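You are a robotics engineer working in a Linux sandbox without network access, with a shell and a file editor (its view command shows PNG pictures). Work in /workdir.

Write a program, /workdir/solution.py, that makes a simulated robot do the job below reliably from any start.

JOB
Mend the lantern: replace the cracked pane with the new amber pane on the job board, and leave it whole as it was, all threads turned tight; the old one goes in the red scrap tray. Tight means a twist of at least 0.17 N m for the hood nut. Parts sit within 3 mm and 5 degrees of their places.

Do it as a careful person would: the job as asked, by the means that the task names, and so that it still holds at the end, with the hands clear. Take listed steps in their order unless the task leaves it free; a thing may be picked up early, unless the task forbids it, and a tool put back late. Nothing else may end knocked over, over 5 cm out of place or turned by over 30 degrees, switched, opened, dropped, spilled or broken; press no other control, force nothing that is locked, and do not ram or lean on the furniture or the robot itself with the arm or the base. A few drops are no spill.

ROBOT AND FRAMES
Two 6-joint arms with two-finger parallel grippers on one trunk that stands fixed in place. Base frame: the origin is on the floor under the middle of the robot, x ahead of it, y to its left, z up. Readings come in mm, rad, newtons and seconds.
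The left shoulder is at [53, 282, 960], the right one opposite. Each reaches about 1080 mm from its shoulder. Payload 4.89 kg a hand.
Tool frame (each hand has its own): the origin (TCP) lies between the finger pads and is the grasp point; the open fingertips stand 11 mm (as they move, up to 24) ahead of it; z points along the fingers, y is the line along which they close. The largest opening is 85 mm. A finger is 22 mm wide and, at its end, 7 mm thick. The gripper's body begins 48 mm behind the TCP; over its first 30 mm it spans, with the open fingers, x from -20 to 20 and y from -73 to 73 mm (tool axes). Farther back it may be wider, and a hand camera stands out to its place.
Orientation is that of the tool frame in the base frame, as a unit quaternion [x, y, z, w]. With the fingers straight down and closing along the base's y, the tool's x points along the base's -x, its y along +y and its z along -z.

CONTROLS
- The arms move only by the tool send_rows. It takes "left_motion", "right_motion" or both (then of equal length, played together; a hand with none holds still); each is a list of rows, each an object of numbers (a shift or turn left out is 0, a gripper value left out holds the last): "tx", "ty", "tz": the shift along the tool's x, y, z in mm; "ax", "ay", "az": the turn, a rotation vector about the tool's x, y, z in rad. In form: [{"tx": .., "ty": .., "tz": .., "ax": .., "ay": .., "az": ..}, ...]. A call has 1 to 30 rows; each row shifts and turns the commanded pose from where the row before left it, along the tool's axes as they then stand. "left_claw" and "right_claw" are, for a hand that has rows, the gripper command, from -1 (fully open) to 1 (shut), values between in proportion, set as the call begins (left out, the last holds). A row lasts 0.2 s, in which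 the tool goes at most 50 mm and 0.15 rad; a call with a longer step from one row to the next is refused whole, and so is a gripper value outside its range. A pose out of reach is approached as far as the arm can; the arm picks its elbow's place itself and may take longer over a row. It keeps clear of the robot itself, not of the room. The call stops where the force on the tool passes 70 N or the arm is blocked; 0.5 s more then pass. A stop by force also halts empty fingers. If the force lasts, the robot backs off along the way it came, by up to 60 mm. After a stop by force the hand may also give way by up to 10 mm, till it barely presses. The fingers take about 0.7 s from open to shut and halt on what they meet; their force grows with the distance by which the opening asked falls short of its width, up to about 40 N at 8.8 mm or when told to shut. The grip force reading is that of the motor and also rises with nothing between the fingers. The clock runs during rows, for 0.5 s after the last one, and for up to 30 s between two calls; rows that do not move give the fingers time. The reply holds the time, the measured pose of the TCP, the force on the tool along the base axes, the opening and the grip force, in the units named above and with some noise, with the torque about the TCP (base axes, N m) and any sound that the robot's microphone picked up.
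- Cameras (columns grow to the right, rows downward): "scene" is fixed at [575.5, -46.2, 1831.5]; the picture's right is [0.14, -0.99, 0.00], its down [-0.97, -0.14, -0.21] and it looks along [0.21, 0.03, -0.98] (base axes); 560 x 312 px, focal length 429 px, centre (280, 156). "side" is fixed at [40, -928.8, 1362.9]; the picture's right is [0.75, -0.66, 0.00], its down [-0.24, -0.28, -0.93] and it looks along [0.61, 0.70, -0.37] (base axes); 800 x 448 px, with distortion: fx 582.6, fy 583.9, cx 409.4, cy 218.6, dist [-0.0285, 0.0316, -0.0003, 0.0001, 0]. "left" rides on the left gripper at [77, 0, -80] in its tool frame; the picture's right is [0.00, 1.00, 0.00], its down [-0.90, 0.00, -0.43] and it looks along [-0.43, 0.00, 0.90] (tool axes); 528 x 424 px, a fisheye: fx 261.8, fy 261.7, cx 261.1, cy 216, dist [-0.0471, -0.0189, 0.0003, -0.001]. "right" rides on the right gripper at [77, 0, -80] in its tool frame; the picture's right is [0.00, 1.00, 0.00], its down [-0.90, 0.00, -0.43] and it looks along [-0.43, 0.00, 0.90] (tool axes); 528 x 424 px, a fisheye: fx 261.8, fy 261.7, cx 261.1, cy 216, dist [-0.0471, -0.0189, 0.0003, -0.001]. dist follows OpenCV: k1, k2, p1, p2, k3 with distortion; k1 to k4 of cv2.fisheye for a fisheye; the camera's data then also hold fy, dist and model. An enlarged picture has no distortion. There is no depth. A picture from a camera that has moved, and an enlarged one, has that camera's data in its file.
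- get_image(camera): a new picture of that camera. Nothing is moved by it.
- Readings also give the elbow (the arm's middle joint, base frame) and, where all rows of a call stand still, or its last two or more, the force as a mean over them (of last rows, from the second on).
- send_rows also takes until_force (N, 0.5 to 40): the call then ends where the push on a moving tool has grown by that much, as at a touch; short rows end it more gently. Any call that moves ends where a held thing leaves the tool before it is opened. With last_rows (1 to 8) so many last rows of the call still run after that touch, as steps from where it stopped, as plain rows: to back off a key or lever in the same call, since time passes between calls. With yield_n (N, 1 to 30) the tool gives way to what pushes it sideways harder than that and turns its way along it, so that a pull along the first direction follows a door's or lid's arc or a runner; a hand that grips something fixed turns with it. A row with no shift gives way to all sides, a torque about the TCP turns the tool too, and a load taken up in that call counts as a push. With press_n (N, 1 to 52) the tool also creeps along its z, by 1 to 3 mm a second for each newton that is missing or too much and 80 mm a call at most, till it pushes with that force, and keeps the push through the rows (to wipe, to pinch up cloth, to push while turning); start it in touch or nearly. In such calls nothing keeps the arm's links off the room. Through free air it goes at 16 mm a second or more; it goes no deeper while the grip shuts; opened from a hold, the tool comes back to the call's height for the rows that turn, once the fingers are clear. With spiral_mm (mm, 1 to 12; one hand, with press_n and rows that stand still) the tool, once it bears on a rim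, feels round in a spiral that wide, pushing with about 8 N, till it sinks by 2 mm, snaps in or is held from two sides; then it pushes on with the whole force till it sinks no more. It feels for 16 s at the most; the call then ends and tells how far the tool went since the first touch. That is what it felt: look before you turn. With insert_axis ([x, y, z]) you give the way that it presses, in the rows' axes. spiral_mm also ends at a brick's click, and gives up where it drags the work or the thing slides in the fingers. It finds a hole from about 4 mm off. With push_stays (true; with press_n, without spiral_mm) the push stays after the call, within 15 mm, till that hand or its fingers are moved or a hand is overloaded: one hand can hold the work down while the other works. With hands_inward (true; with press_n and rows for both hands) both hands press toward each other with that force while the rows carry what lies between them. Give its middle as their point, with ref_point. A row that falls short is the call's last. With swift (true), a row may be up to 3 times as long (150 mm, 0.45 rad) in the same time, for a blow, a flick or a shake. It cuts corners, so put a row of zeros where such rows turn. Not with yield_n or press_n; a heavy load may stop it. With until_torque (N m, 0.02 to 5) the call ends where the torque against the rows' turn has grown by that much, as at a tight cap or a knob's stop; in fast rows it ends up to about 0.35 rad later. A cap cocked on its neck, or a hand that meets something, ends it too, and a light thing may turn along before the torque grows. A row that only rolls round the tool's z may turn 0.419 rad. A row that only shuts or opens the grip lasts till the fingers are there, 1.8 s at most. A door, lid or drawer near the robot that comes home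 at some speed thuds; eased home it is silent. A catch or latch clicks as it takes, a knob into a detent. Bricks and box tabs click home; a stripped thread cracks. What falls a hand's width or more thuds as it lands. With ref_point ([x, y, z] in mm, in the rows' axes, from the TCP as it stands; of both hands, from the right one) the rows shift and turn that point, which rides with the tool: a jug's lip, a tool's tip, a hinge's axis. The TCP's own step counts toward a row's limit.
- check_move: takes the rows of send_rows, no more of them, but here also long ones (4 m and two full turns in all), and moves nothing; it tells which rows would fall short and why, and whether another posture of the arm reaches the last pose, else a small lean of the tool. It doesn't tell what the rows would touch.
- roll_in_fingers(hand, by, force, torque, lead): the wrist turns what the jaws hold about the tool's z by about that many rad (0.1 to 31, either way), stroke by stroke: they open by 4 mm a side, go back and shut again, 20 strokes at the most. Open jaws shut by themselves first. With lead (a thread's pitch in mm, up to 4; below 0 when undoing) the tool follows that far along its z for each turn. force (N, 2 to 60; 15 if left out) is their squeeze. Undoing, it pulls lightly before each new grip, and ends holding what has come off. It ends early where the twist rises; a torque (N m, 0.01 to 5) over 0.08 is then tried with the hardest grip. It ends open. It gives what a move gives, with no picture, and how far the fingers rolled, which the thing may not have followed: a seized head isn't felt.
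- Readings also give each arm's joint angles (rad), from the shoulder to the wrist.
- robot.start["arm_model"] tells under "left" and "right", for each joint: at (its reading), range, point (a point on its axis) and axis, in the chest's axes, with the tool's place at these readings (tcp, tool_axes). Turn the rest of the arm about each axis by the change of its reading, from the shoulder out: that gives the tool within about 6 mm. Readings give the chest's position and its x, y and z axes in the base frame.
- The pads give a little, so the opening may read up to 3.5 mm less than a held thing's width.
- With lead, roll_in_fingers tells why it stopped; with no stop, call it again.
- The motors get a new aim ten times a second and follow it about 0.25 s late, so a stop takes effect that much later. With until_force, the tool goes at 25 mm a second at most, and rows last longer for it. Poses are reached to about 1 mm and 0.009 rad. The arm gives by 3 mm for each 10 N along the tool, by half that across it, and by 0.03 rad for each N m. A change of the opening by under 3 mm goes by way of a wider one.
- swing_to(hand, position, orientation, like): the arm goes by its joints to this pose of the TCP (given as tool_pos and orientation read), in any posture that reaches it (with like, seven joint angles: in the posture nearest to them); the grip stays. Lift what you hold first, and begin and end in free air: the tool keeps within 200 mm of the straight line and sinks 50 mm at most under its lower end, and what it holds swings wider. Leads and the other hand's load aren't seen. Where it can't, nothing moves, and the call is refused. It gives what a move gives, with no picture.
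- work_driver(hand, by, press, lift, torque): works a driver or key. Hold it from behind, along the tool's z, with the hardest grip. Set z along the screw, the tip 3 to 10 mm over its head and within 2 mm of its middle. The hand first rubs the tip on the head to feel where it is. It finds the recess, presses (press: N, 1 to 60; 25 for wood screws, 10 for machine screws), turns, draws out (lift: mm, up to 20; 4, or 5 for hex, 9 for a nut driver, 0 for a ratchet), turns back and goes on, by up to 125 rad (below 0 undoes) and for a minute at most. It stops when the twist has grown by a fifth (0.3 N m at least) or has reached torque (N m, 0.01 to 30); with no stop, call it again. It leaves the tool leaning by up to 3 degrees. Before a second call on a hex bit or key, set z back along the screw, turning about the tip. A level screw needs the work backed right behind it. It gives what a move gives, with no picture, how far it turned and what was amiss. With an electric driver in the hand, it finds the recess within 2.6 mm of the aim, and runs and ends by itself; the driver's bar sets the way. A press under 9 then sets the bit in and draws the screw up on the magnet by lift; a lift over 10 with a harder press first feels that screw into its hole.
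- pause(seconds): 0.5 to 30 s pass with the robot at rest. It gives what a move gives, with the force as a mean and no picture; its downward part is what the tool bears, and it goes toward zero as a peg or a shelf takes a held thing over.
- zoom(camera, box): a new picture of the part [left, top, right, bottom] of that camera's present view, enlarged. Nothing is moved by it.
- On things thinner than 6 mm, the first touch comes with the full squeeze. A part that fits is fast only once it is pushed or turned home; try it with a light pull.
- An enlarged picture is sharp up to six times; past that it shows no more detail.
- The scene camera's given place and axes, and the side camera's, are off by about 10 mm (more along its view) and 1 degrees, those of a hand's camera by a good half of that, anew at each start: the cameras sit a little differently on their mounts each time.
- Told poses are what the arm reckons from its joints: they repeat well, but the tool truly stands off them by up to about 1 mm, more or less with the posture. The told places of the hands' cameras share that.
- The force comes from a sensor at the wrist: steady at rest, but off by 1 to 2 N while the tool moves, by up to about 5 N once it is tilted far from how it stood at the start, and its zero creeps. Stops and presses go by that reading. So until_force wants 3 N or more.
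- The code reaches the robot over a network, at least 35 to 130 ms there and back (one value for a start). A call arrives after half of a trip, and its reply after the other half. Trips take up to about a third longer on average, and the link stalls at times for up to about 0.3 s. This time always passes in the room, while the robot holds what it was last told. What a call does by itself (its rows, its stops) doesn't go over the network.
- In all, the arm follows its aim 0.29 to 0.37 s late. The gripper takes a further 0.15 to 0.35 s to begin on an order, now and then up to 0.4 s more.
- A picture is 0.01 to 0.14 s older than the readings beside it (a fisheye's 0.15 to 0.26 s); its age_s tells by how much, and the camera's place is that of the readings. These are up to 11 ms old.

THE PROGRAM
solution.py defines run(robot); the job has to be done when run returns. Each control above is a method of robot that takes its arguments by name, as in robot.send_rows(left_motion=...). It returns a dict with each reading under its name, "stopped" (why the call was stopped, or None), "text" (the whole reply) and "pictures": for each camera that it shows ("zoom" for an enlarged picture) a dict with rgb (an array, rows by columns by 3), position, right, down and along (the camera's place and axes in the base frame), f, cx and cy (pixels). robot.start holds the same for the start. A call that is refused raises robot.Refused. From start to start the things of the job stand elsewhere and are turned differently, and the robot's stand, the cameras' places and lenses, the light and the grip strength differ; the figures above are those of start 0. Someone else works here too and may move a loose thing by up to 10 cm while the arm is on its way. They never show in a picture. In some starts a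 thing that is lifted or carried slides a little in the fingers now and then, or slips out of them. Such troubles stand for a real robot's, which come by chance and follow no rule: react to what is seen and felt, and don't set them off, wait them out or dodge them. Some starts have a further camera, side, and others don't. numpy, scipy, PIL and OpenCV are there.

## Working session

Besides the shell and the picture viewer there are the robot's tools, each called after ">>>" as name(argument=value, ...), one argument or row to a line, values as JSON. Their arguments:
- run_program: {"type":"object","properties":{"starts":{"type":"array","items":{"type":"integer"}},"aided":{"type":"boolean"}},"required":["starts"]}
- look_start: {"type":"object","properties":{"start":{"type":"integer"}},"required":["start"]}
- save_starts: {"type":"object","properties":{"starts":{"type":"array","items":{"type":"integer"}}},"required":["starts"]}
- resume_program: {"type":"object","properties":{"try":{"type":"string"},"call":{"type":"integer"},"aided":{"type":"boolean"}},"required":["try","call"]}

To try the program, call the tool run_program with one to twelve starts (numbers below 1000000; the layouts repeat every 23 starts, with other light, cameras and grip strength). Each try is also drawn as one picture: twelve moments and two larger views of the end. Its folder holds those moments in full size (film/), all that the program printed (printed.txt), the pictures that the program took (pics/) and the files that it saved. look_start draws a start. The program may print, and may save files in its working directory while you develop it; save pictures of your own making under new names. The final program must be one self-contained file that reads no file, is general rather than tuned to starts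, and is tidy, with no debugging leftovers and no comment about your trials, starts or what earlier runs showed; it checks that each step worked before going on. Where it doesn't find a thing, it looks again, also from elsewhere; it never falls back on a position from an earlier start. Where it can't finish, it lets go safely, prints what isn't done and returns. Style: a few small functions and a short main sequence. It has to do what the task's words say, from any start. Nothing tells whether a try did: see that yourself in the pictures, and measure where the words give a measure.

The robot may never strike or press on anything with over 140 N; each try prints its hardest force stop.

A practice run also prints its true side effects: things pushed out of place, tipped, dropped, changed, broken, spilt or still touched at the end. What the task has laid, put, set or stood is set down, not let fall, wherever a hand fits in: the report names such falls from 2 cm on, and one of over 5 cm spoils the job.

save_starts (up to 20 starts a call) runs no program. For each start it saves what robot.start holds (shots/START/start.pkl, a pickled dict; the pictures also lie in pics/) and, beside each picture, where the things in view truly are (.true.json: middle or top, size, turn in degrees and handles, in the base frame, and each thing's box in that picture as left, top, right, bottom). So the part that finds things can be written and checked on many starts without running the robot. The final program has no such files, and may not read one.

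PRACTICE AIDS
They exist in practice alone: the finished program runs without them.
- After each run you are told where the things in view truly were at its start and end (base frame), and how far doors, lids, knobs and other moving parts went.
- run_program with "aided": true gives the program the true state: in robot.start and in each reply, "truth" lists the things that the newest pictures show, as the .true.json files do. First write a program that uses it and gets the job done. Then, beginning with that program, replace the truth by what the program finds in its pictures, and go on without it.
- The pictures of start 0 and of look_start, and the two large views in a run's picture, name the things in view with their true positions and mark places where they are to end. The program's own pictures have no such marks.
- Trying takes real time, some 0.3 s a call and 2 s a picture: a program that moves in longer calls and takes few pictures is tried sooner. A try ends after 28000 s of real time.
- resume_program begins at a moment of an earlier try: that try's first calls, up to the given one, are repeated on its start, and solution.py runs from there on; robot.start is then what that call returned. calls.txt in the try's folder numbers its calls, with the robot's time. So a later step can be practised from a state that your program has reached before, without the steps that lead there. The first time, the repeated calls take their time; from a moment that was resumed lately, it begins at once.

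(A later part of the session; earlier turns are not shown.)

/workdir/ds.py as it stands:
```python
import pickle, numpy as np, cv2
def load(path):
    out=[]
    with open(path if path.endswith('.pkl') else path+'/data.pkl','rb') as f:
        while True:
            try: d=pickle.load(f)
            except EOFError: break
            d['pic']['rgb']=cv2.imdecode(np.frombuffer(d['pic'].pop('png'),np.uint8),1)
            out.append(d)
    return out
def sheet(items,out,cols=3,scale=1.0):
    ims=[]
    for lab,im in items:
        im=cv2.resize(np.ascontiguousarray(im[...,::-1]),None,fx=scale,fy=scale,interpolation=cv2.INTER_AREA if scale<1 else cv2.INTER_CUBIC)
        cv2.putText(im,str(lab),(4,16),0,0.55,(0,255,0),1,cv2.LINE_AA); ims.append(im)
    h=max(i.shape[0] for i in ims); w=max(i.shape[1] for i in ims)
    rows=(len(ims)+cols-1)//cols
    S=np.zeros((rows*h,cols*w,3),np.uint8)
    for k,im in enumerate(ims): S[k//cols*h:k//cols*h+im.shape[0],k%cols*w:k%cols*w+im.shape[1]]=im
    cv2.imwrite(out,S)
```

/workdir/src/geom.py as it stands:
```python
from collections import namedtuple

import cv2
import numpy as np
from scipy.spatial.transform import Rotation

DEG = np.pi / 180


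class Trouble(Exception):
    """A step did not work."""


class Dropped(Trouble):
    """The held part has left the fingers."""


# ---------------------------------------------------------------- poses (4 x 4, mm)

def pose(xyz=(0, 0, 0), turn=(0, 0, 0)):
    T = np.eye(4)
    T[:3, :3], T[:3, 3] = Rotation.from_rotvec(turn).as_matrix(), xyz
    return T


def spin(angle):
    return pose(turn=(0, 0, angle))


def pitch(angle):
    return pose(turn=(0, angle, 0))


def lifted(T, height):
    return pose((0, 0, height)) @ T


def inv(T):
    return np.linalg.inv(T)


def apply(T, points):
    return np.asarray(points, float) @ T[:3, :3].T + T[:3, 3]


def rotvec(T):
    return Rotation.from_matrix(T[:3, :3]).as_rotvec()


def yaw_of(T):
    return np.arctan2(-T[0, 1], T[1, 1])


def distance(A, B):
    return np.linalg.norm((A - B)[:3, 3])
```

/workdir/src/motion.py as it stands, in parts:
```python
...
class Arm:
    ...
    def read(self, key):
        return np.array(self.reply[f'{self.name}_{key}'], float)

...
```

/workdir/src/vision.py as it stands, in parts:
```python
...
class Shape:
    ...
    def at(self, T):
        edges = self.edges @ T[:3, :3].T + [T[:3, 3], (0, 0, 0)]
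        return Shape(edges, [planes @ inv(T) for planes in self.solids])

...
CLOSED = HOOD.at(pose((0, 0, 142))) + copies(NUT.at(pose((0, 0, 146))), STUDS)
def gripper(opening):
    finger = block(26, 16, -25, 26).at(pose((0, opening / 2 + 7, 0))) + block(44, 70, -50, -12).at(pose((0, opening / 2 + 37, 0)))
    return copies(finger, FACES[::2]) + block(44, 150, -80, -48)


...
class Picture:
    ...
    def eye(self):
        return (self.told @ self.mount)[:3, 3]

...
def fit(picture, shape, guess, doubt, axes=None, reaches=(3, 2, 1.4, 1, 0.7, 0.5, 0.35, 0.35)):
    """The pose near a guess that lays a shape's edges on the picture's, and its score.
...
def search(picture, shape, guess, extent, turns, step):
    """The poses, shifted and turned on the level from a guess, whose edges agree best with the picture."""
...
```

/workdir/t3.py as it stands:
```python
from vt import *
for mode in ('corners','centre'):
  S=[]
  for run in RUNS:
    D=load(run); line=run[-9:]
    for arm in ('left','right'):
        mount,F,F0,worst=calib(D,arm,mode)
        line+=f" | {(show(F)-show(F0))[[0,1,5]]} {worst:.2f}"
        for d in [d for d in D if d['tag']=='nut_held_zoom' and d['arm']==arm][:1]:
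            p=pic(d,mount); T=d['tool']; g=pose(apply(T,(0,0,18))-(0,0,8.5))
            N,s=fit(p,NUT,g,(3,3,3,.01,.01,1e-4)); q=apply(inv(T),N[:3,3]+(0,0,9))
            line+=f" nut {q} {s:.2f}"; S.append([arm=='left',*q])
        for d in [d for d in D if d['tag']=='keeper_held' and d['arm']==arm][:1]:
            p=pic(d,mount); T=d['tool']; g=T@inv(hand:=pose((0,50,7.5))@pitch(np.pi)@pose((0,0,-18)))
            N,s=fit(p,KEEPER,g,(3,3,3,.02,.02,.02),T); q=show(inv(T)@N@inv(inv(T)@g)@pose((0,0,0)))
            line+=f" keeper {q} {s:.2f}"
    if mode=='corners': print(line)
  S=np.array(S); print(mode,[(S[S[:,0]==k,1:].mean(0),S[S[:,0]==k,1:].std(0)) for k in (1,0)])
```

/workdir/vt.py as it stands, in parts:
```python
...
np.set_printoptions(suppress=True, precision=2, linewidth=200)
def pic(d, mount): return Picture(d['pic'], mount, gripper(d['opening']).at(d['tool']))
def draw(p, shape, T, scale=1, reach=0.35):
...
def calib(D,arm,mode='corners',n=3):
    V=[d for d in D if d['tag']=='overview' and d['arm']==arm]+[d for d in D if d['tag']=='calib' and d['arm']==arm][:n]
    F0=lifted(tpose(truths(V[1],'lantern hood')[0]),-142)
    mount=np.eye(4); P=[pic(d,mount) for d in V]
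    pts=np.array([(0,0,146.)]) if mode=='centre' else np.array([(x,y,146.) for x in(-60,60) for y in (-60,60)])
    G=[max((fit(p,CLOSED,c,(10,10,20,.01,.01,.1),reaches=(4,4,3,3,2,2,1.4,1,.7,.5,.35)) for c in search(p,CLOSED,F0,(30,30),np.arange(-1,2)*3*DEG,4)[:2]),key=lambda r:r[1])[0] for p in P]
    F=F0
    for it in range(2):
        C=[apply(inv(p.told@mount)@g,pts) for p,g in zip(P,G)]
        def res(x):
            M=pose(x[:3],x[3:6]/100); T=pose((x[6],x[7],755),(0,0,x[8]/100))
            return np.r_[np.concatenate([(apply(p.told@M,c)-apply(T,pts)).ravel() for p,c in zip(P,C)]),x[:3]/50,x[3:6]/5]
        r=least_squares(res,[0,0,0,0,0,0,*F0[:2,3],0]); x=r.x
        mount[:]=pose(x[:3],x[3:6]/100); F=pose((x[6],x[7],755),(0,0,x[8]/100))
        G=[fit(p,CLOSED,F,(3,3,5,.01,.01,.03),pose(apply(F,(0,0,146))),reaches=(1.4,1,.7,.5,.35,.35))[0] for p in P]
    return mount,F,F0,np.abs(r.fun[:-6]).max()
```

View /workdir/v/a.png

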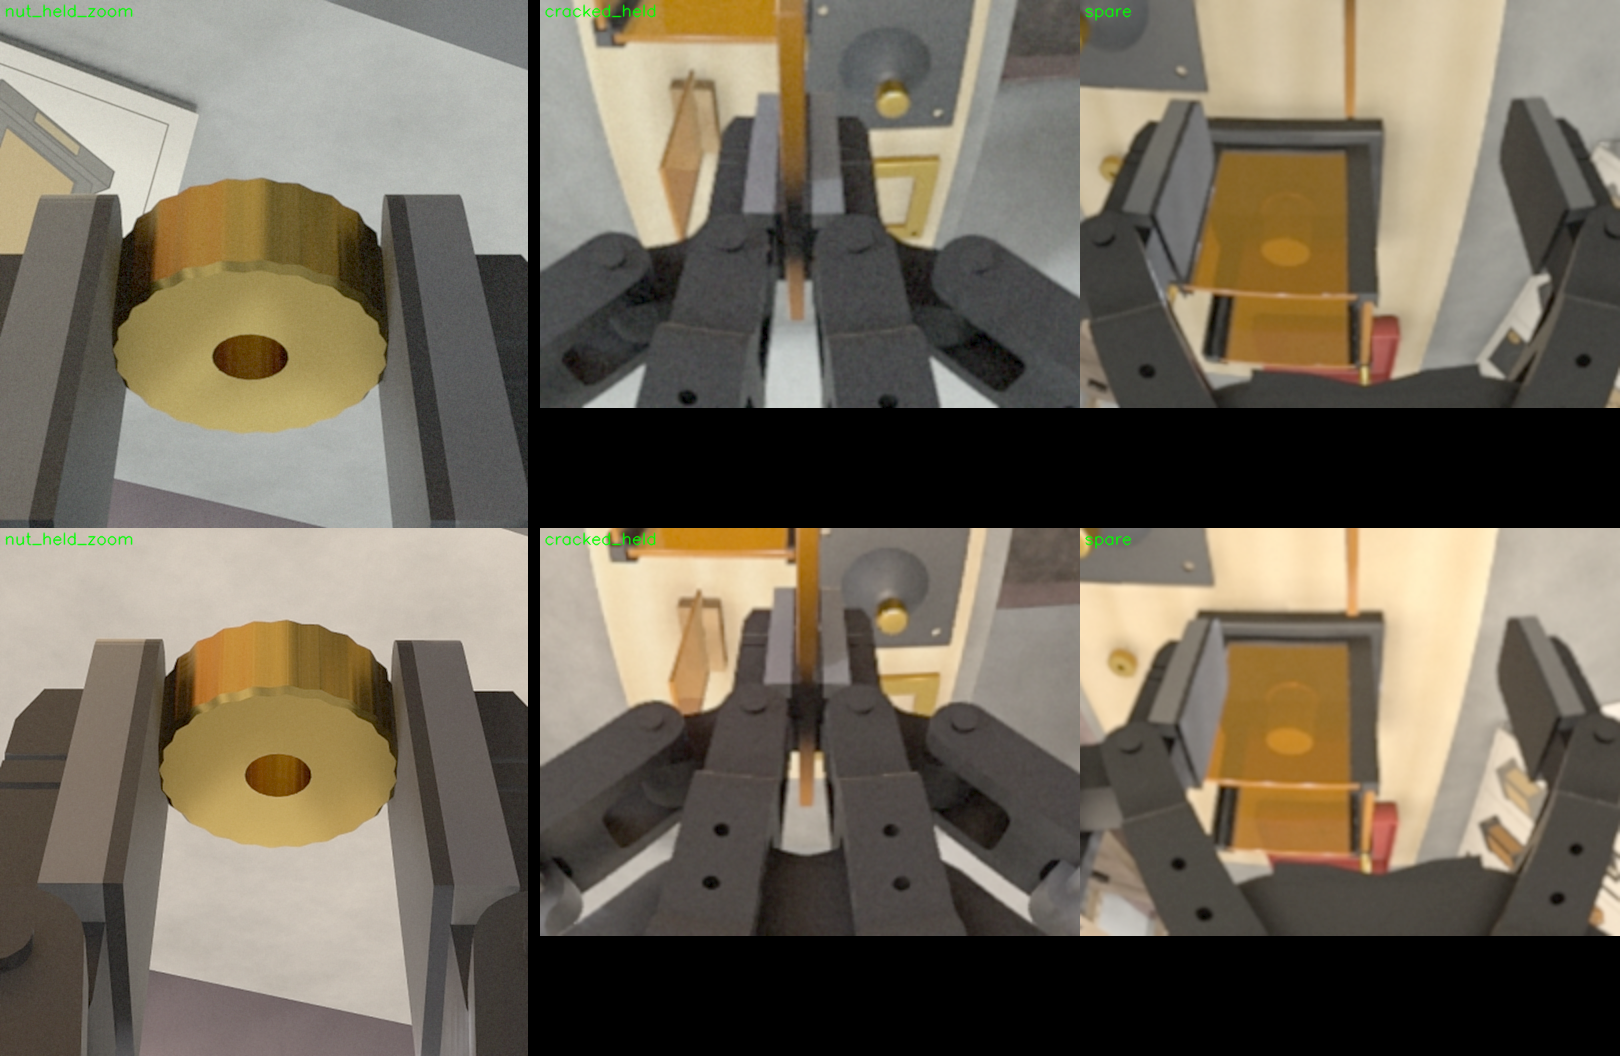

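```bash
cd /workdir; python3 - <<'E'
s=open('vt.py').read()
s=s.replace("def pic(d, mount): return Picture(d['pic'], mount, gripper(d['opening']).at(d['tool']))","""SEAT=np.eye(4); SEAT[:3]=np.column_stack([(0,1,0),(-0.9026,0,-0.4305),(-0.4305,0,0.9026),(77,0,-80)])
def pic(d, mount):
    p=Picture(d['pic'], mount, gripper(d['opening']).at(d['tool'])); p.told=d['tool']@SEAT; return p""")
s=s.replace("""    G=[max((fit(p,CLOSED,c,(10,10,20,.01,.01,.1),reaches=(4,4,3,3,2,2,1.4,1,.7,.5,.35)) for c in search(p,CLOSED,F0,(30,30),np.arange(-1,2)*3*DEG,4)[:2]),key=lambda r:r[1])[0] for p in P]
""","""    G=[F0]
    for p in P: G.append(max((fit(p,CLOSED,c,(10,10,20,.01,.01,.1),reaches=(4,4,3,3,2,2,1.4,1,.7,.5,.35)) for c in search(p,CLOSED,G[-1],(30,30),np.arange(-1,2)*3*DEG,3)[:2]),key=lambda r:r[1])[0])
    G=G[1:]
""")
open('vt.py','w').write(s)
E
python3 t3.py
```

```text
15_start2 | [ 1.06 -2.31 -0.81] 1.05 nut [-1.67  0.67 17.69] 0.89 keeper [-1.88  0.37 -1.1   0.52 -0.03  0.86] 0.69 | [ 0.6  -0.09  0.1 ] 0.60 nut [-1.47  0.52 18.54] 0.91
6_start17 | [0.57 1.66 0.9 ] 0.88 nut [-1.25  0.78 18.55] 0.97 keeper [-0.21  0.26 -0.52  0.01 -0.3  -0.89] 0.69 | [0.6  0.75 0.05] 1.51
16_start3 | [-0.07  0.52  0.7 ] 1.20 nut [-1.75  0.61 16.89] 0.90 keeper [ 0.18  0.27 -1.17  0.65  0.1  -0.77] 0.70 | [0.29 0.84 0.23] 1.63 nut [-0.89  0.2  19.18] 0.96
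16_start4 | [ 0.32 -1.52 -0.66] 1.46 nut [-1.55  0.7  16.29] 0.89 keeper [ 0.27  0.41 -0.28  0.44 -0.11  0.55] 0.63 | [0.25 0.39 0.25] 0.78 nut [-1.68  0.23 19.37] 0.93
16_start7 | [ 0.51 -0.88 -0.01] 0.66 keeper [ 0.63  0.42 -0.9   0.12  0.13  0.05] 0.66 | [0.14 0.64 0.17] 1.65 nut [-0.16  0.13 18.74] 0.93
7_start10 | [-0.01 -1.71 -0.67] 0.98 nut [-1.75  0.6  16.37] 0.91 keeper [ 0.28  0.15 -0.65  0.16 -0.15  0.66] 0.66 | [0.14 0.54 0.39] 1.48 nut [-0.75  0.38 19.84] 0.92
7_start11 | [0.45 0.09 0.03] 0.74 nut [-0.82  0.74 18.06] 0.91 keeper [-1.1   0.27 -0.65  0.43  0.08 -0.05] 0.62 | [ 0.78 -0.93 -0.07] 0.82 nut [-1.22  0.61 18.74] 0.80
7_start12 | [ 1.21 -0.25 -0.27] 1.17 nut [-1.71  0.74 17.68] 0.90 keeper [-0.55  0.37 -0.93  0.04 -0.01  0.26] 0.73 | [ 0.38 -0.07  0.06] 0.99 nut [-1.36  0.23 19.03] 0.90
7_start13 | [-0.05 -1.08 -0.41] 0.69 nut [-0.96  0.63 16.84] 0.89 keeper [ 0.85  0.38 -0.44  0.33 -0.5   0.25] 0.70 | [0.62 0.18 0.22] 0.95 nut [-1.75  0.17 19.6 ] 0.93
7_start14 | [ 0.24 -1.9  -0.82] 0.87 nut [-2.08  0.74 17.  ] 0.92 keeper [-0.99  0.39 -1.12  0.18 -0.19  0.64] 0.68 | [0.7  0.56 0.16] 0.85 nut [-0.29  0.47 19.23] 0.92
7_start15 | [ 0.79 -0.49 -0.09] 0.74 keeper [-0.06  0.82 -1.12  0.21 -0.07  0.19] 0.59 | [0.11 0.47 0.52] 0.87 nut [-0.84  0.44 18.56] 0.94
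7_start16 | [0.98 1.56 0.98] 1.32 nut [-1.99  0.89 17.29] 0.90 keeper [-0.29  0.36 -1.17  0.4  -0.04 -0.99] 0.72 | [ 0.45  0.19 -0.  ] 1.11 nut [-1.1   0.11 19.75] 0.92
7_start20 | [1.19 1.47 0.7 ] 0.78 nut [-0.77  0.8  18.4 ] 0.97 keeper [ 1.11  0.27 -0.3   0.4  -0.35 -0.63] 0.65 | [ 0.46  0.1  -0.08] 0.42
17_start5 | [0.71 0.06 0.35] 0.39 | [-0.07  0.79  0.28] 0.90 nut [-1.09  0.35 18.16] 0.96
17_start6 | [ 0.65 -0.42 -0.03] 0.67 nut [ 1.44  0.56 17.51] 0.33 keeper [-0.16  0.58 -0.84  1.08 -0.08  0.29] 0.58 | [0.51 0.29 0.16] 0.66 nut [-0.9   0.74 18.45] 0.95
17_start8 | [-0.29 -1.4  -0.47] 1.36 nut [-1.41  0.91 16.93] 0.92 keeper [ 0.9   0.46 -1.73  0.29  0.17  0.27] 0.69 | [0.51 0.34 0.18] 0.96 nut [-1.5   0.25 18.66] 0.95
17_start9 | [ 0.88 -0.37 -0.27] 1.59 keeper [-0.78  0.64 -0.6   0.27  0.23  0.18] 0.59 | [ 0.51 -0.04 -0.11] 0.80 nut [-0.86  0.45 18.46] 0.95
corners [(array([-1.25,  0.72, 17.34]), array([0.87, 0.1 , 0.69])), (array([-1.06,  0.35, 18.95]), array([0.44, 0.18, 0.5 ]))]
centre [(array([-1.14,  0.9 , 17.43]), array([0.86, 0.2 , 0.67])), (array([-0.72,  0.39, 19.12]), array([0.57, 0.19, 0.53]))]
```

```bash
cd /workdir; python3 - <<'E'
from ds import *
out=[]
c=lambda im: im[114:414,114:414]
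for r in ('runs/017_start8','runs/017_start9','runs/017_start13'):
    D=load(r)
    out+=[(d['tag'],c(d['pic']['rgb'])) for d in D if d['tag']=='frame_keeper_zoom']
    out+=[(d['tag'],c(d['pic']['rgb'])) for d in D if d['tag']=='nut_over_zoom'][::2]
    out+=[(d['tag'],c(d['pic']['rgb'])) for d in D if d['tag']=='frame_bare_zoom'][:1]
D=load('runs/017_start16')
d=[d for d in D if d['tag']=='dropped'][0]
out+=[('dropped',cv2.resize(d['pic']['rgb'][100:250,170:320],None,fx=2,fy=2,interpolation=cv2.INTER_CUBIC))]
sheet(out,'v/a.png',5)
E
```

```text
(no output)
```

View /workdir/v/a.png

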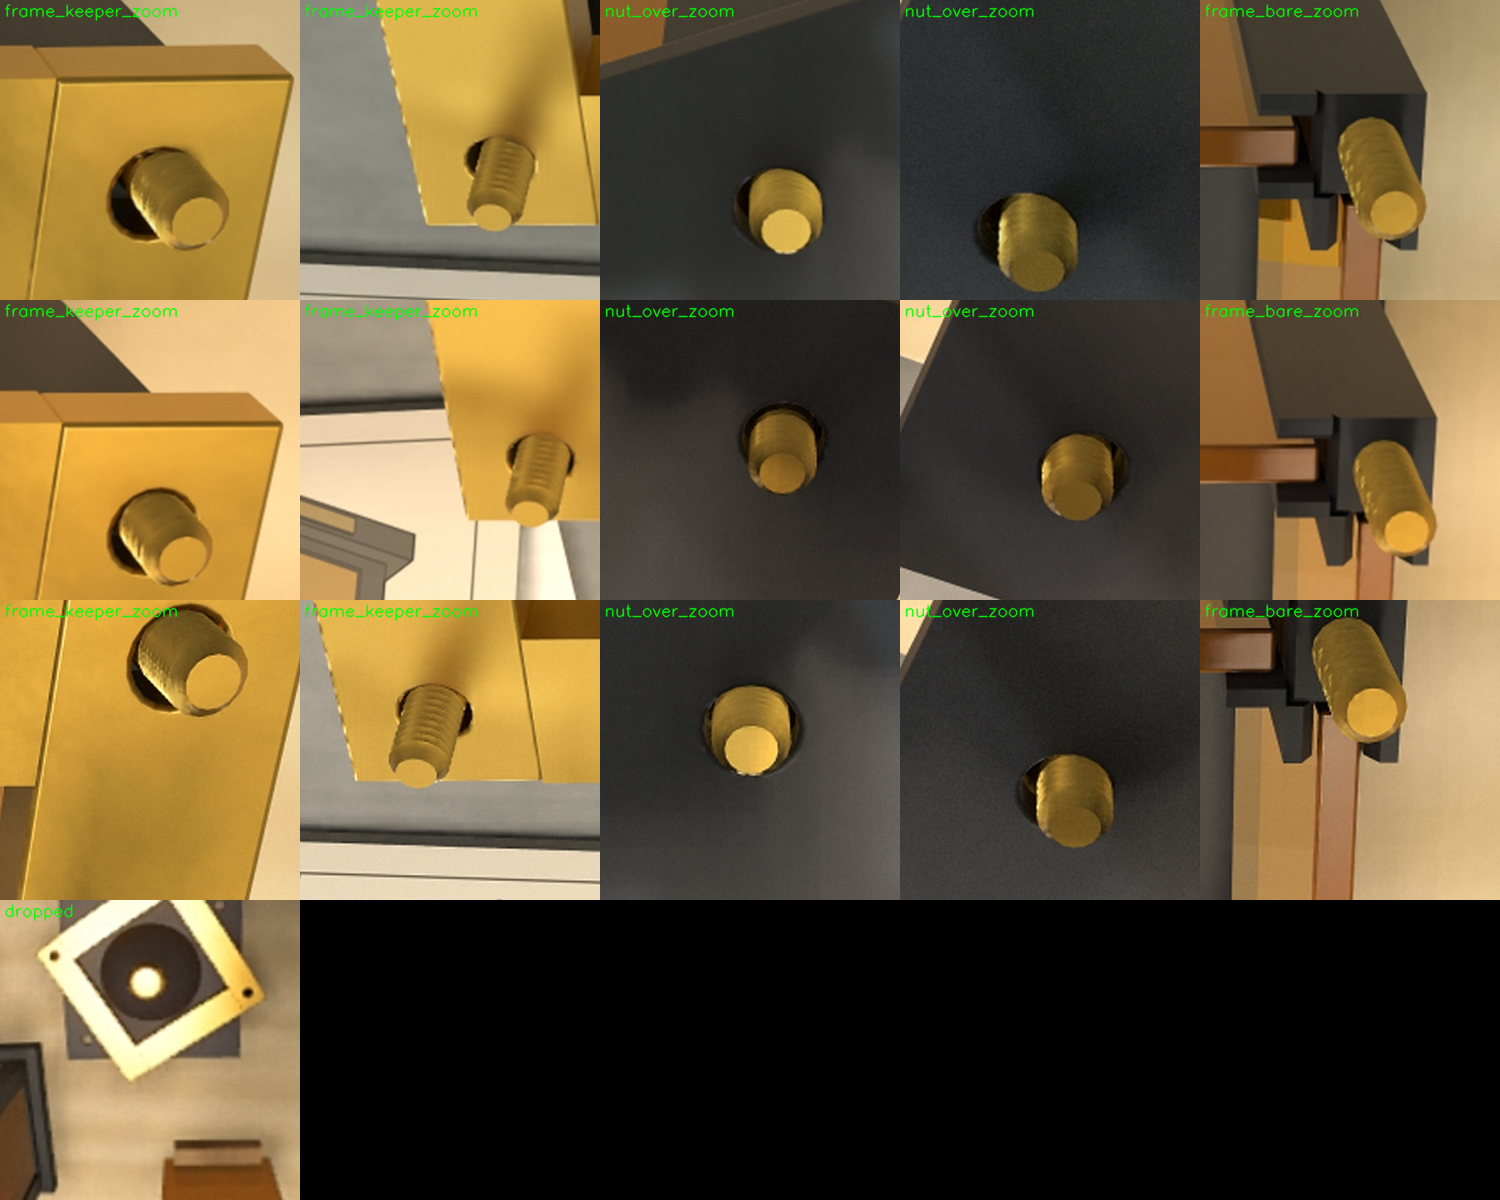

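```bash
cd /workdir && ls && cat src/geom.py && cat src/vision.py
```

```text
ds.py
e1.py
e10.py
e11.py
e2.py
e3.py
e4.py
e5.py
e6.py
e7.py
e8.py
e9.py
lib.py
mk.sh
mont.py
pics
runs
shots
solution.py
src
start0
summ.py
t1.py
t2.py
t3.py
t4.py
v
vt.py
from collections import namedtuple

import cv2
import numpy as np
from scipy.spatial.transform import Rotation

DEG = np.pi / 180


class Trouble(Exception):
    """A step did not work."""


class Dropped(Trouble):
    """The held part has left the fingers."""


# ---------------------------------------------------------------- poses (4 x 4, mm)

def pose(xyz=(0, 0, 0), turn=(0, 0, 0)):
    T = np.eye(4)
    T[:3, :3], T[:3, 3] = Rotation.from_rotvec(turn).as_matrix(), xyz
    return T


def spin(angle):
    return pose(turn=(0, 0, angle))


def pitch(angle):
    return pose(turn=(0, angle, 0))


def lifted(T, height):
    return pose((0, 0, height)) @ T


def inv(T):
    return np.linalg.inv(T)


def apply(T, points):
    return np.asarray(points, float) @ T[:3, :3].T + T[:3, 3]


def rotvec(T):
    return Rotation.from_matrix(T[:3, :3]).as_rotvec()


def yaw_of(T):
    return np.arctan2(-T[0, 1], T[1, 1])


def distance(A, B):
    return np.linalg.norm((A - B)[:3, 3])


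# ---------------------------------------------------------------- shapes of the things

class Shape:
    """Edges (rows of point and direction) and convex solids (rows of planes) of a rigid thing."""

    def __init__(self, edges=(), solids=()):
        self.edges, self.solids = np.reshape(edges, (-1, 2, 3)), list(solids)

    def __add__(self, other):
        return Shape([*self.edges, *other.edges], self.solids + other.solids)

    def at(self, T):
        edges = self.edges @ T[:3, :3].T + [T[:3, 3], (0, 0, 0)]
        return Shape(edges, [planes @ inv(T) for planes in self.solids])

    def hides(self, eye, points):
        """Which points lie behind a solid, seen from the eye."""
        hidden = np.zeros(len(points), bool)
        for planes in self.solids:
            depth, slope = points @ planes[:, :3].T + planes[:, 3] + 0.15, (eye - points) @ planes[:, :3].T
            cut = -depth / np.where(slope == 0, 1e-9, slope)
            hidden |= np.where(slope < 0, cut, 0).max(1, initial=0) < np.where(slope < 0, 1, cut).min(1, initial=1)
        return hidden


def segment(a, b, step=4.0):
    span = np.subtract(b, a)
    n = max(2, int(np.linalg.norm(span) / step))
    return [(a + span * (k + 0.5) / n, span / np.linalg.norm(span)) for k in range(n)]


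def outline(dx, dy, z):
    corners = [(dx / 2, dy / 2, z), (-dx / 2, dy / 2, z), (-dx / 2, -dy / 2, z), (dx / 2, -dy / 2, z)]
    return Shape([e for k in range(4) for e in segment(corners[k - 1], corners[k])])


def circle(r, z, n=24):
    turns = np.arange(n) * 2 * np.pi / n
    return Shape([((r * np.cos(a), r * np.sin(a), z), (-np.sin(a), np.cos(a), 0)) for a in turns])


def block(dx, dy, low, high):
    return Shape(solids=[np.array([(1, 0, 0, -dx / 2), (-1, 0, 0, -dx / 2), (0, 1, 0, -dy / 2), (0, -1, 0, -dy / 2),
                                   (0, 0, -1, low), (0, 0, 1, -high)], float)])


def box(dx, dy, low, high):
    uprights = [e for x in (-dx / 2, dx / 2) for y in (-dy / 2, dy / 2) for e in segment((x, y, low), (x, y, high))]
    return block(dx, dy, low, high) + outline(dx, dy, low) + outline(dx, dy, high) + Shape(uprights)


def cylinder(r, low, high, n=24):
    sides = [(*p[:2] / r, 0, -r) for p in circle(r, 0, n).edges[:, 0]]
    return circle(r, low, n) + circle(r, high, n) + Shape(solids=[np.array(sides + [(0, 0, -1, low), (0, 0, 1, -high)])])


def copies(shape, poses):
    return sum((shape.at(T) for T in poses), Shape())


STUDS = [pose((-50, 50, 0)), pose((50, -50, 0))]
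FACES = [spin(k * 90 * DEG) for k in range(4)]
SLOTS = [face @ pose((-50, 0, 16)) for face in FACES]
NUT = cylinder(12.2, 4, 14) + cylinder(7, 0, 4, 16) + circle(3.3, 14, 16) + circle(3.3, 0, 16)
HOOD = box(132, 132, 0, 4) + cylinder(12, 38, 52) + copies(circle(4, 4, 16), STUDS)
KEEPER = (copies(block(20, 120, 0, 10).at(pose((50, 0, 0))), FACES) + copies(circle(3.8, 10, 16), STUDS)
          + outline(120, 120, 10) + outline(120, 120, 0) + outline(80, 80, 10) + outline(80, 80, 0))
PANE = box(4, 88, 0, 115)
TRAY = outline(150, 170, 30) + outline(142, 162, 30)
FRAME = (copies(box(10, 10, 126, 132).at(pose((50, 50, 0))) + outline(4, 88, 131).at(pose((50, 0, 0))), FACES)
         + copies(circle(1.8, 151, 12), STUDS))
CLOSED = HOOD.at(pose((0, 0, 142))) + copies(NUT.at(pose((0, 0, 146))), STUDS)


def gripper(opening):
    finger = block(26, 16, -25, 26).at(pose((0, opening / 2 + 7, 0))) + block(44, 70, -50, -12).at(pose((0, opening / 2 + 37, 0)))
    return copies(finger, FACES[::2]) + block(44, 150, -80, -48)


# ---------------------------------------------------------------- pictures and fitting

class Picture:
    def __init__(self, data, mount, hand):
        self.data, self.mount, self.hand = data, mount, hand
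        self.told = np.eye(4)
        self.told[:3] = np.column_stack([data[key] for key in ('right', 'down', 'along', 'position')])
        self.colours = np.log(cv2.GaussianBlur(data['rgb'].astype(np.float32), (0, 0), 0.8) + 15)
        dy, dx = np.gradient(self.colours, axis=(0, 1))
        self.edges = np.dstack([(dx * dx - dy * dy).sum(2), (2 * dx * dy).sum(2)])

    @property
    def eye(self):
        return (self.told @ self.mount)[:3, 3]

    def project(self, points):
        """Pixels as complex numbers: column + row * 1j."""
        p = apply(inv(self.told @ self.mount), points)
        ray = (p[..., 0] + 1j * p[..., 1]) / np.maximum(p[..., 2], 1)
        if self.data.get('model') == 'fisheye':
            angle = np.minimum(np.arctan(abs(ray)), 1.3)
            ray *= angle * np.polyval([*self.data['dist'][::-1], 1], angle ** 2) / (abs(ray) + 1e-12)
        return ray * self.data['f'] + self.data['cx'] + 1j * self.data['cy']

    def shows(self, points):
        at, (rows, columns) = self.project(points), self.edges.shape[:2]
        inside = (abs(at.real - columns / 2) < columns / 2 - 4) & (abs(at.imag - rows / 2) < rows / 2 - 4)
        if self.data.get('model') == 'fisheye':
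            inside &= abs(at - columns / 2 - 0.5j * rows) < columns / 2 - 6
        return inside & ~self.hand.hides(self.eye, points)

    def lines(self, edges, shift=0):
        """Pixels of edge points, and the edges' normals in the picture."""
        at = self.project(edges[:, 0] + shift)
        along = self.project(edges[:, 0] + edges[:, 1] + shift) - at
        return at, 1j * along / (abs(along) + 1e-9)


def sample(image, at):
    return cv2.remap(image, at.real.astype(np.float32), at.imag.astype(np.float32), cv2.INTER_LINEAR)


def across(field, at, normal):
    """Strength of the edges that run square to a normal."""
    e, twice = sample(field, at), normal * normal
    return e[..., 0] * twice.real + e[..., 1] * twice.imag


def match(picture, shape, reach):
    """For the visible edge points: the nearest clear edge in the picture and how well it agrees (0 to 1)."""
    own = shape.edges[~shape.hides(picture.eye, shape.edges[:, 0])]
    edges = own[picture.shows(own[:, 0])]
    if len(edges) < 8:
        return None
    at, normal = picture.lines(edges)
    scale = picture.data['f'] / np.linalg.norm(edges[:, 0] - picture.eye, axis=1)[:, None]
    width = np.maximum(reach * scale, 0.8)
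    offsets = np.arange(-np.ceil(2.5 * width.max()) - 1, np.ceil(2.5 * width.max()) + 1.1, 0.5)
    strength = np.sqrt(np.maximum(across(picture.edges, at[:, None] + normal[:, None] * offsets, normal[:, None]), 0))
    before, here, after = strength[:, :-4], strength[:, 2:-2], strength[:, 4:]
    peak = offsets[2:-2] + 0.5 * (after - before) / np.maximum(2 * here - before - after, 1e-6)
    is_peak = (here >= strength[:, 1:-3]) & (here >= strength[:, 3:-1]) & (here > np.maximum(before, after))
    agree = is_peak * here ** 2 / (here ** 2 + 0.04 ** 2) * np.exp(-0.5 * (peak / width) ** 2)
    best = np.arange(len(at)), agree.argmax(1)
    return Match(edges[:, 0], at + normal * peak[best], normal / scale[:, 0], agree[best],
                 agree[best].sum() / max(len(edges), 0.6 * len(own)))


Match = namedtuple('Match', 'points pixels normals weights score')


def fit(picture, shape, guess, doubt, axes=None, reaches=(3, 2, 1.4, 1, 0.7, 0.5, 0.35, 0.35)):
    """The pose near a guess that lays a shape's edges on the picture's, and its score.

    The doubt in the guess is three shifts and three turns, along and about the given axes.
    """
    axes = pose(guess[:3, 3]) if axes is None else axes

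    def moved(x):
        return axes @ pose(*(x * doubt).reshape(2, 3)) @ inv(axes) @ guess

    def errors(x):
        return ((picture.project(apply(moved(x), points)) - found.pixels) * found.normals.conj()).real * found.weights ** 0.5

    x = np.zeros(6)
    for reach in reaches:
        found = match(picture, shape.at(moved(x)), reach)
        if found is None:
            return guess, 0.0
        points, noise = apply(inv(moved(x)), found.points), 2 * reach
        error = errors(x) / noise
        slopes = np.array([errors(x + step) / noise - error for step in 0.01 * np.eye(6)]) / 0.01
        x -= np.linalg.solve(slopes @ slopes.T + np.eye(6), slopes @ error + x)
    return moved(x), found.score


def search(picture, shape, guess, extent, turns, step):
    """The poses, shifted and turned on the level from a guess, whose edges agree best with the picture."""
    xs, ys = (np.arange(-(e // step), e // step + 1) * step for e in extent)
    shifts = np.stack(np.meshgrid(xs, ys, 0, indexing='ij'), -1).reshape(-1, 1, 3)
    field = picture.edges / (np.linalg.norm(picture.edges, axis=2, keepdims=True) + 0.05 ** 2)
    field = cv2.GaussianBlur(field, (0, 0), 0.35 * step * picture.data['f'] / np.linalg.norm(guess[:3, 3] - picture.eye))
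    poses = [pose(guess[:3, 3], (0, 0, a)) @ pose(-guess[:3, 3]) @ guess for a in turns]
    scores = []
    for T in poses:
        placed = shape.at(T)
        edges = placed.edges[~placed.hides(picture.eye, placed.edges[:, 0])]
        edges = edges[::len(edges) // 60 + 1]
        scores.append(np.concatenate([across(field, *picture.lines(edges, part)).mean(1)
                                      for part in np.array_split(shifts, len(shifts) // 2000 + 1)]))
    turn, best = np.argmax(scores, 0), np.max(scores, 0).reshape(len(xs), len(ys))
    peaks = np.flatnonzero(best == cv2.dilate(best, np.ones((5, 5))))
    return [pose(shifts[k, 0]) @ poses[turn[k]] for k in peaks[np.argsort(-best.flat[peaks])[:4]]]
```

```bash
cd /workdir && cat src/motion.py && cat src/dbg.py
```

```text
import numpy as np
import cv2
from scipy.spatial.transform import Rotation

DEG = np.pi / 180
GRIP_AHEAD = 18.0


class Trouble(Exception):
    """A step did not work."""


class Dropped(Trouble):
    """The held part has left the fingers."""


def pose(xyz=(0, 0, 0), turn=(0, 0, 0)):
    T = np.eye(4)
    T[:3, :3], T[:3, 3] = Rotation.from_rotvec(turn).as_matrix(), xyz
    return T


def spin(angle):
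    return pose(turn=(0, 0, angle))


def lifted(T, height):
    return pose((0, 0, height)) @ T


def inv(T):
    return np.linalg.inv(T)


def apply(T, points):
    return np.asarray(points, float) @ T[:3, :3].T + T[:3, 3]


def rotvec(T):
    return Rotation.from_matrix(T[:3, :3]).as_rotvec()


def yaw_of(T):
    return np.arctan2(T[1, 0], T[0, 0])


def hand_pose(point, yaw, lean=0.0):
    """Tool pose with the fingers' ends at a point, leaning about the line along which they close."""
    return pose(point, (0, 0, yaw)) @ pose(turn=(0, np.pi - lean, 0)) @ pose((0, 0, -GRIP_AHEAD))


def line(start, end, step=45.0):
    shift, turn = end[:3, 3] - start[:3, 3], rotvec(inv(start) @ end)
    n = int(max(np.linalg.norm(shift) / step, np.linalg.norm(turn) / 0.14)) + 1
    return [pose(shift * k / n) @ start @ pose(turn=turn * k / n) for k in range(1, n + 1)]


def arc(start, centre, angle, rise=0.0, step=0.28):
    """Poses that turn about the upright axis through a point."""
    n = int(abs(angle) / step) + 1
    return [pose(centre + (0, 0, rise * k / n), (0, 0, angle * k / n)) @ pose(-centre) @ start
            for k in range(1, n + 1)]


class Arm:
    def __init__(self, robot, name):
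        self.robot, self.name, self.reply = robot, name, robot.start
        self.side = 1 if name == 'left' else -1
        self.shoulder = np.array([60.0, 420.0 * self.side, 960.0])
        self.aim = self.tool
        self.holding = None

    def read(self, key):
        return np.array(self.reply[f'{self.name}_{key}'], float)

    @property
    def tool(self):
        return pose(self.read('tool_pos'), Rotation.from_quat(self.read('orientation')).as_rotvec())

    def heading(self, point):
        """Direction of the arm's plane when its wrist is over a point."""
        x, y = (point - self.shoulder)[:2]
        return np.arctan2(y, x) + self.side * np.arcsin(134 / np.hypot(x, y))

    def spare_reach(self, T):
        """By how many mm the arm is short of being stretched at a tool pose."""
        wrist = apply(T, (0, 0, -242))
        plane = spin(self.heading(wrist))
        link = np.cross(T[:3, 2], plane[:3, 1])
        x, _, z = apply(inv(plane), wrist - 100 * link / np.linalg.norm(link) - self.shoulder)
        return 817 - np.hypot(x, z)

    def follow(self, poses, opening=None, still=0, **options):
        """Go through tool poses; tells whether the robot stopped on the way."""
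        poses = list(poses) + [poses[-1]] * still
        if opening is not None:
            options[f'{self.name}_claw'] = 1 - opening / 42.5
        for first in range(0, len(poses), 30):
            rows = []
            for T in poses[first:first + 30]:
                step = inv(self.aim) @ T
                shift, turn = step[:3, 3].round(1), rotvec(step).round(3)
                if abs(shift).max() < 0.15 and abs(turn).max() < 0.0015:
                    shift, turn = np.zeros(3), np.zeros(3)
                rows.append(dict(zip(('tx', 'ty', 'tz', 'ax', 'ay', 'az'), map(float, (*shift, *turn)))))
                self.aim = self.aim @ pose(shift, turn)
            self.reply = self.robot.send_rows(**{f'{self.name}_motion': rows}, **options)
            log_call(self, options)
            if self.reply['stopped']:
                self.aim = self.tool
                break
        if self.holding and self.read('opening') < self.holding - 3.5:
            self.holding = None
            raise Dropped('a part slipped out of the fingers')
        return bool(self.reply['stopped'])

    def move(self, T, **options):
        if self.follow(line(self.aim, T), **options):
            raise Trouble(f'the {self.name} arm was stopped: {self.reply["stopped"]}')

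    def feel(self, T, force=4.0, step=5.0):
        """Go slowly to a pose; tells whether the hand met something."""
        return self.follow(line(self.aim, T, step), until_force=force)

    def travel(self, T, height, opening=None):
        """Up to a height, across, and down to a pose."""
        up = lifted(self.aim, max(0, height - self.aim[2, 3]))
        over = lifted(T, max(0, height - T[2, 3]))
        corners = [self.aim, up, over, T]
        poses = [p for a, b in zip(corners, corners[1:]) for p in line(a, b) + [b]]
        if self.follow(poses, opening, still=1):
            raise Trouble(f'the {self.name} arm was stopped: {self.reply["stopped"]}')

    def grip(self, width):
        self.follow([self.aim], opening=0)
        self.holding = width if abs(self.read('opening') - width + 0.5) < 2.5 else None
        return bool(self.holding)

    def release(self, opening):
        self.holding = None
        self.follow([self.aim], opening=opening)

    def least_lean(self, yaw, *points):
        for lean in np.arange(0, 31, 5) * DEG:
            if min(self.spare_reach(hand_pose(p, yaw, lean)) for p in points) > 12:
                return lean
        raise Trouble(f'out of the {self.name} arm\'s reach')
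import pickle as _pk
_LOG = open('log.txt', 'w')
_DATA = open('data.pkl', 'wb')
np.set_printoptions(suppress=True, precision=2, linewidth=200)
def log(*a):
    print(*a, file=_LOG, flush=True)
def log_call(arm, options):
    r = arm.reply
    extra = [l[:170] for l in r['text'].split('\n') if not l.startswith(('left', 'right', 't:', 'chest'))]
    log(f"  {arm.name[0]} t={r['t']}", arm.read('tool_pos'), 'e', (arm.tool - arm.aim)[:3, 3].round(1), 'F', arm.read('wrist_force').round(1), 'Tz', arm.read('ft_torque')[2], 'op', arm.read('opening'), arm.read('gripper_force'), {k[-6:]: round(v, 2) for k, v in options.items()} or '', extra or '')
def keep(tag, arm, reply, **more):
    for cam, p in reply['pictures'].items():
        q = dict(p); q['png'] = cv2.imencode('.png', q.pop('rgb'))[1].tobytes()
        _pk.dump(dict(tag=tag, cam=cam, pic=q, arm=arm.name, tool=arm.tool, opening=float(arm.read('opening')), truth=reply.get('truth'), t=arm.reply['t'], **more), _DATA)
        _DATA.flush()
```

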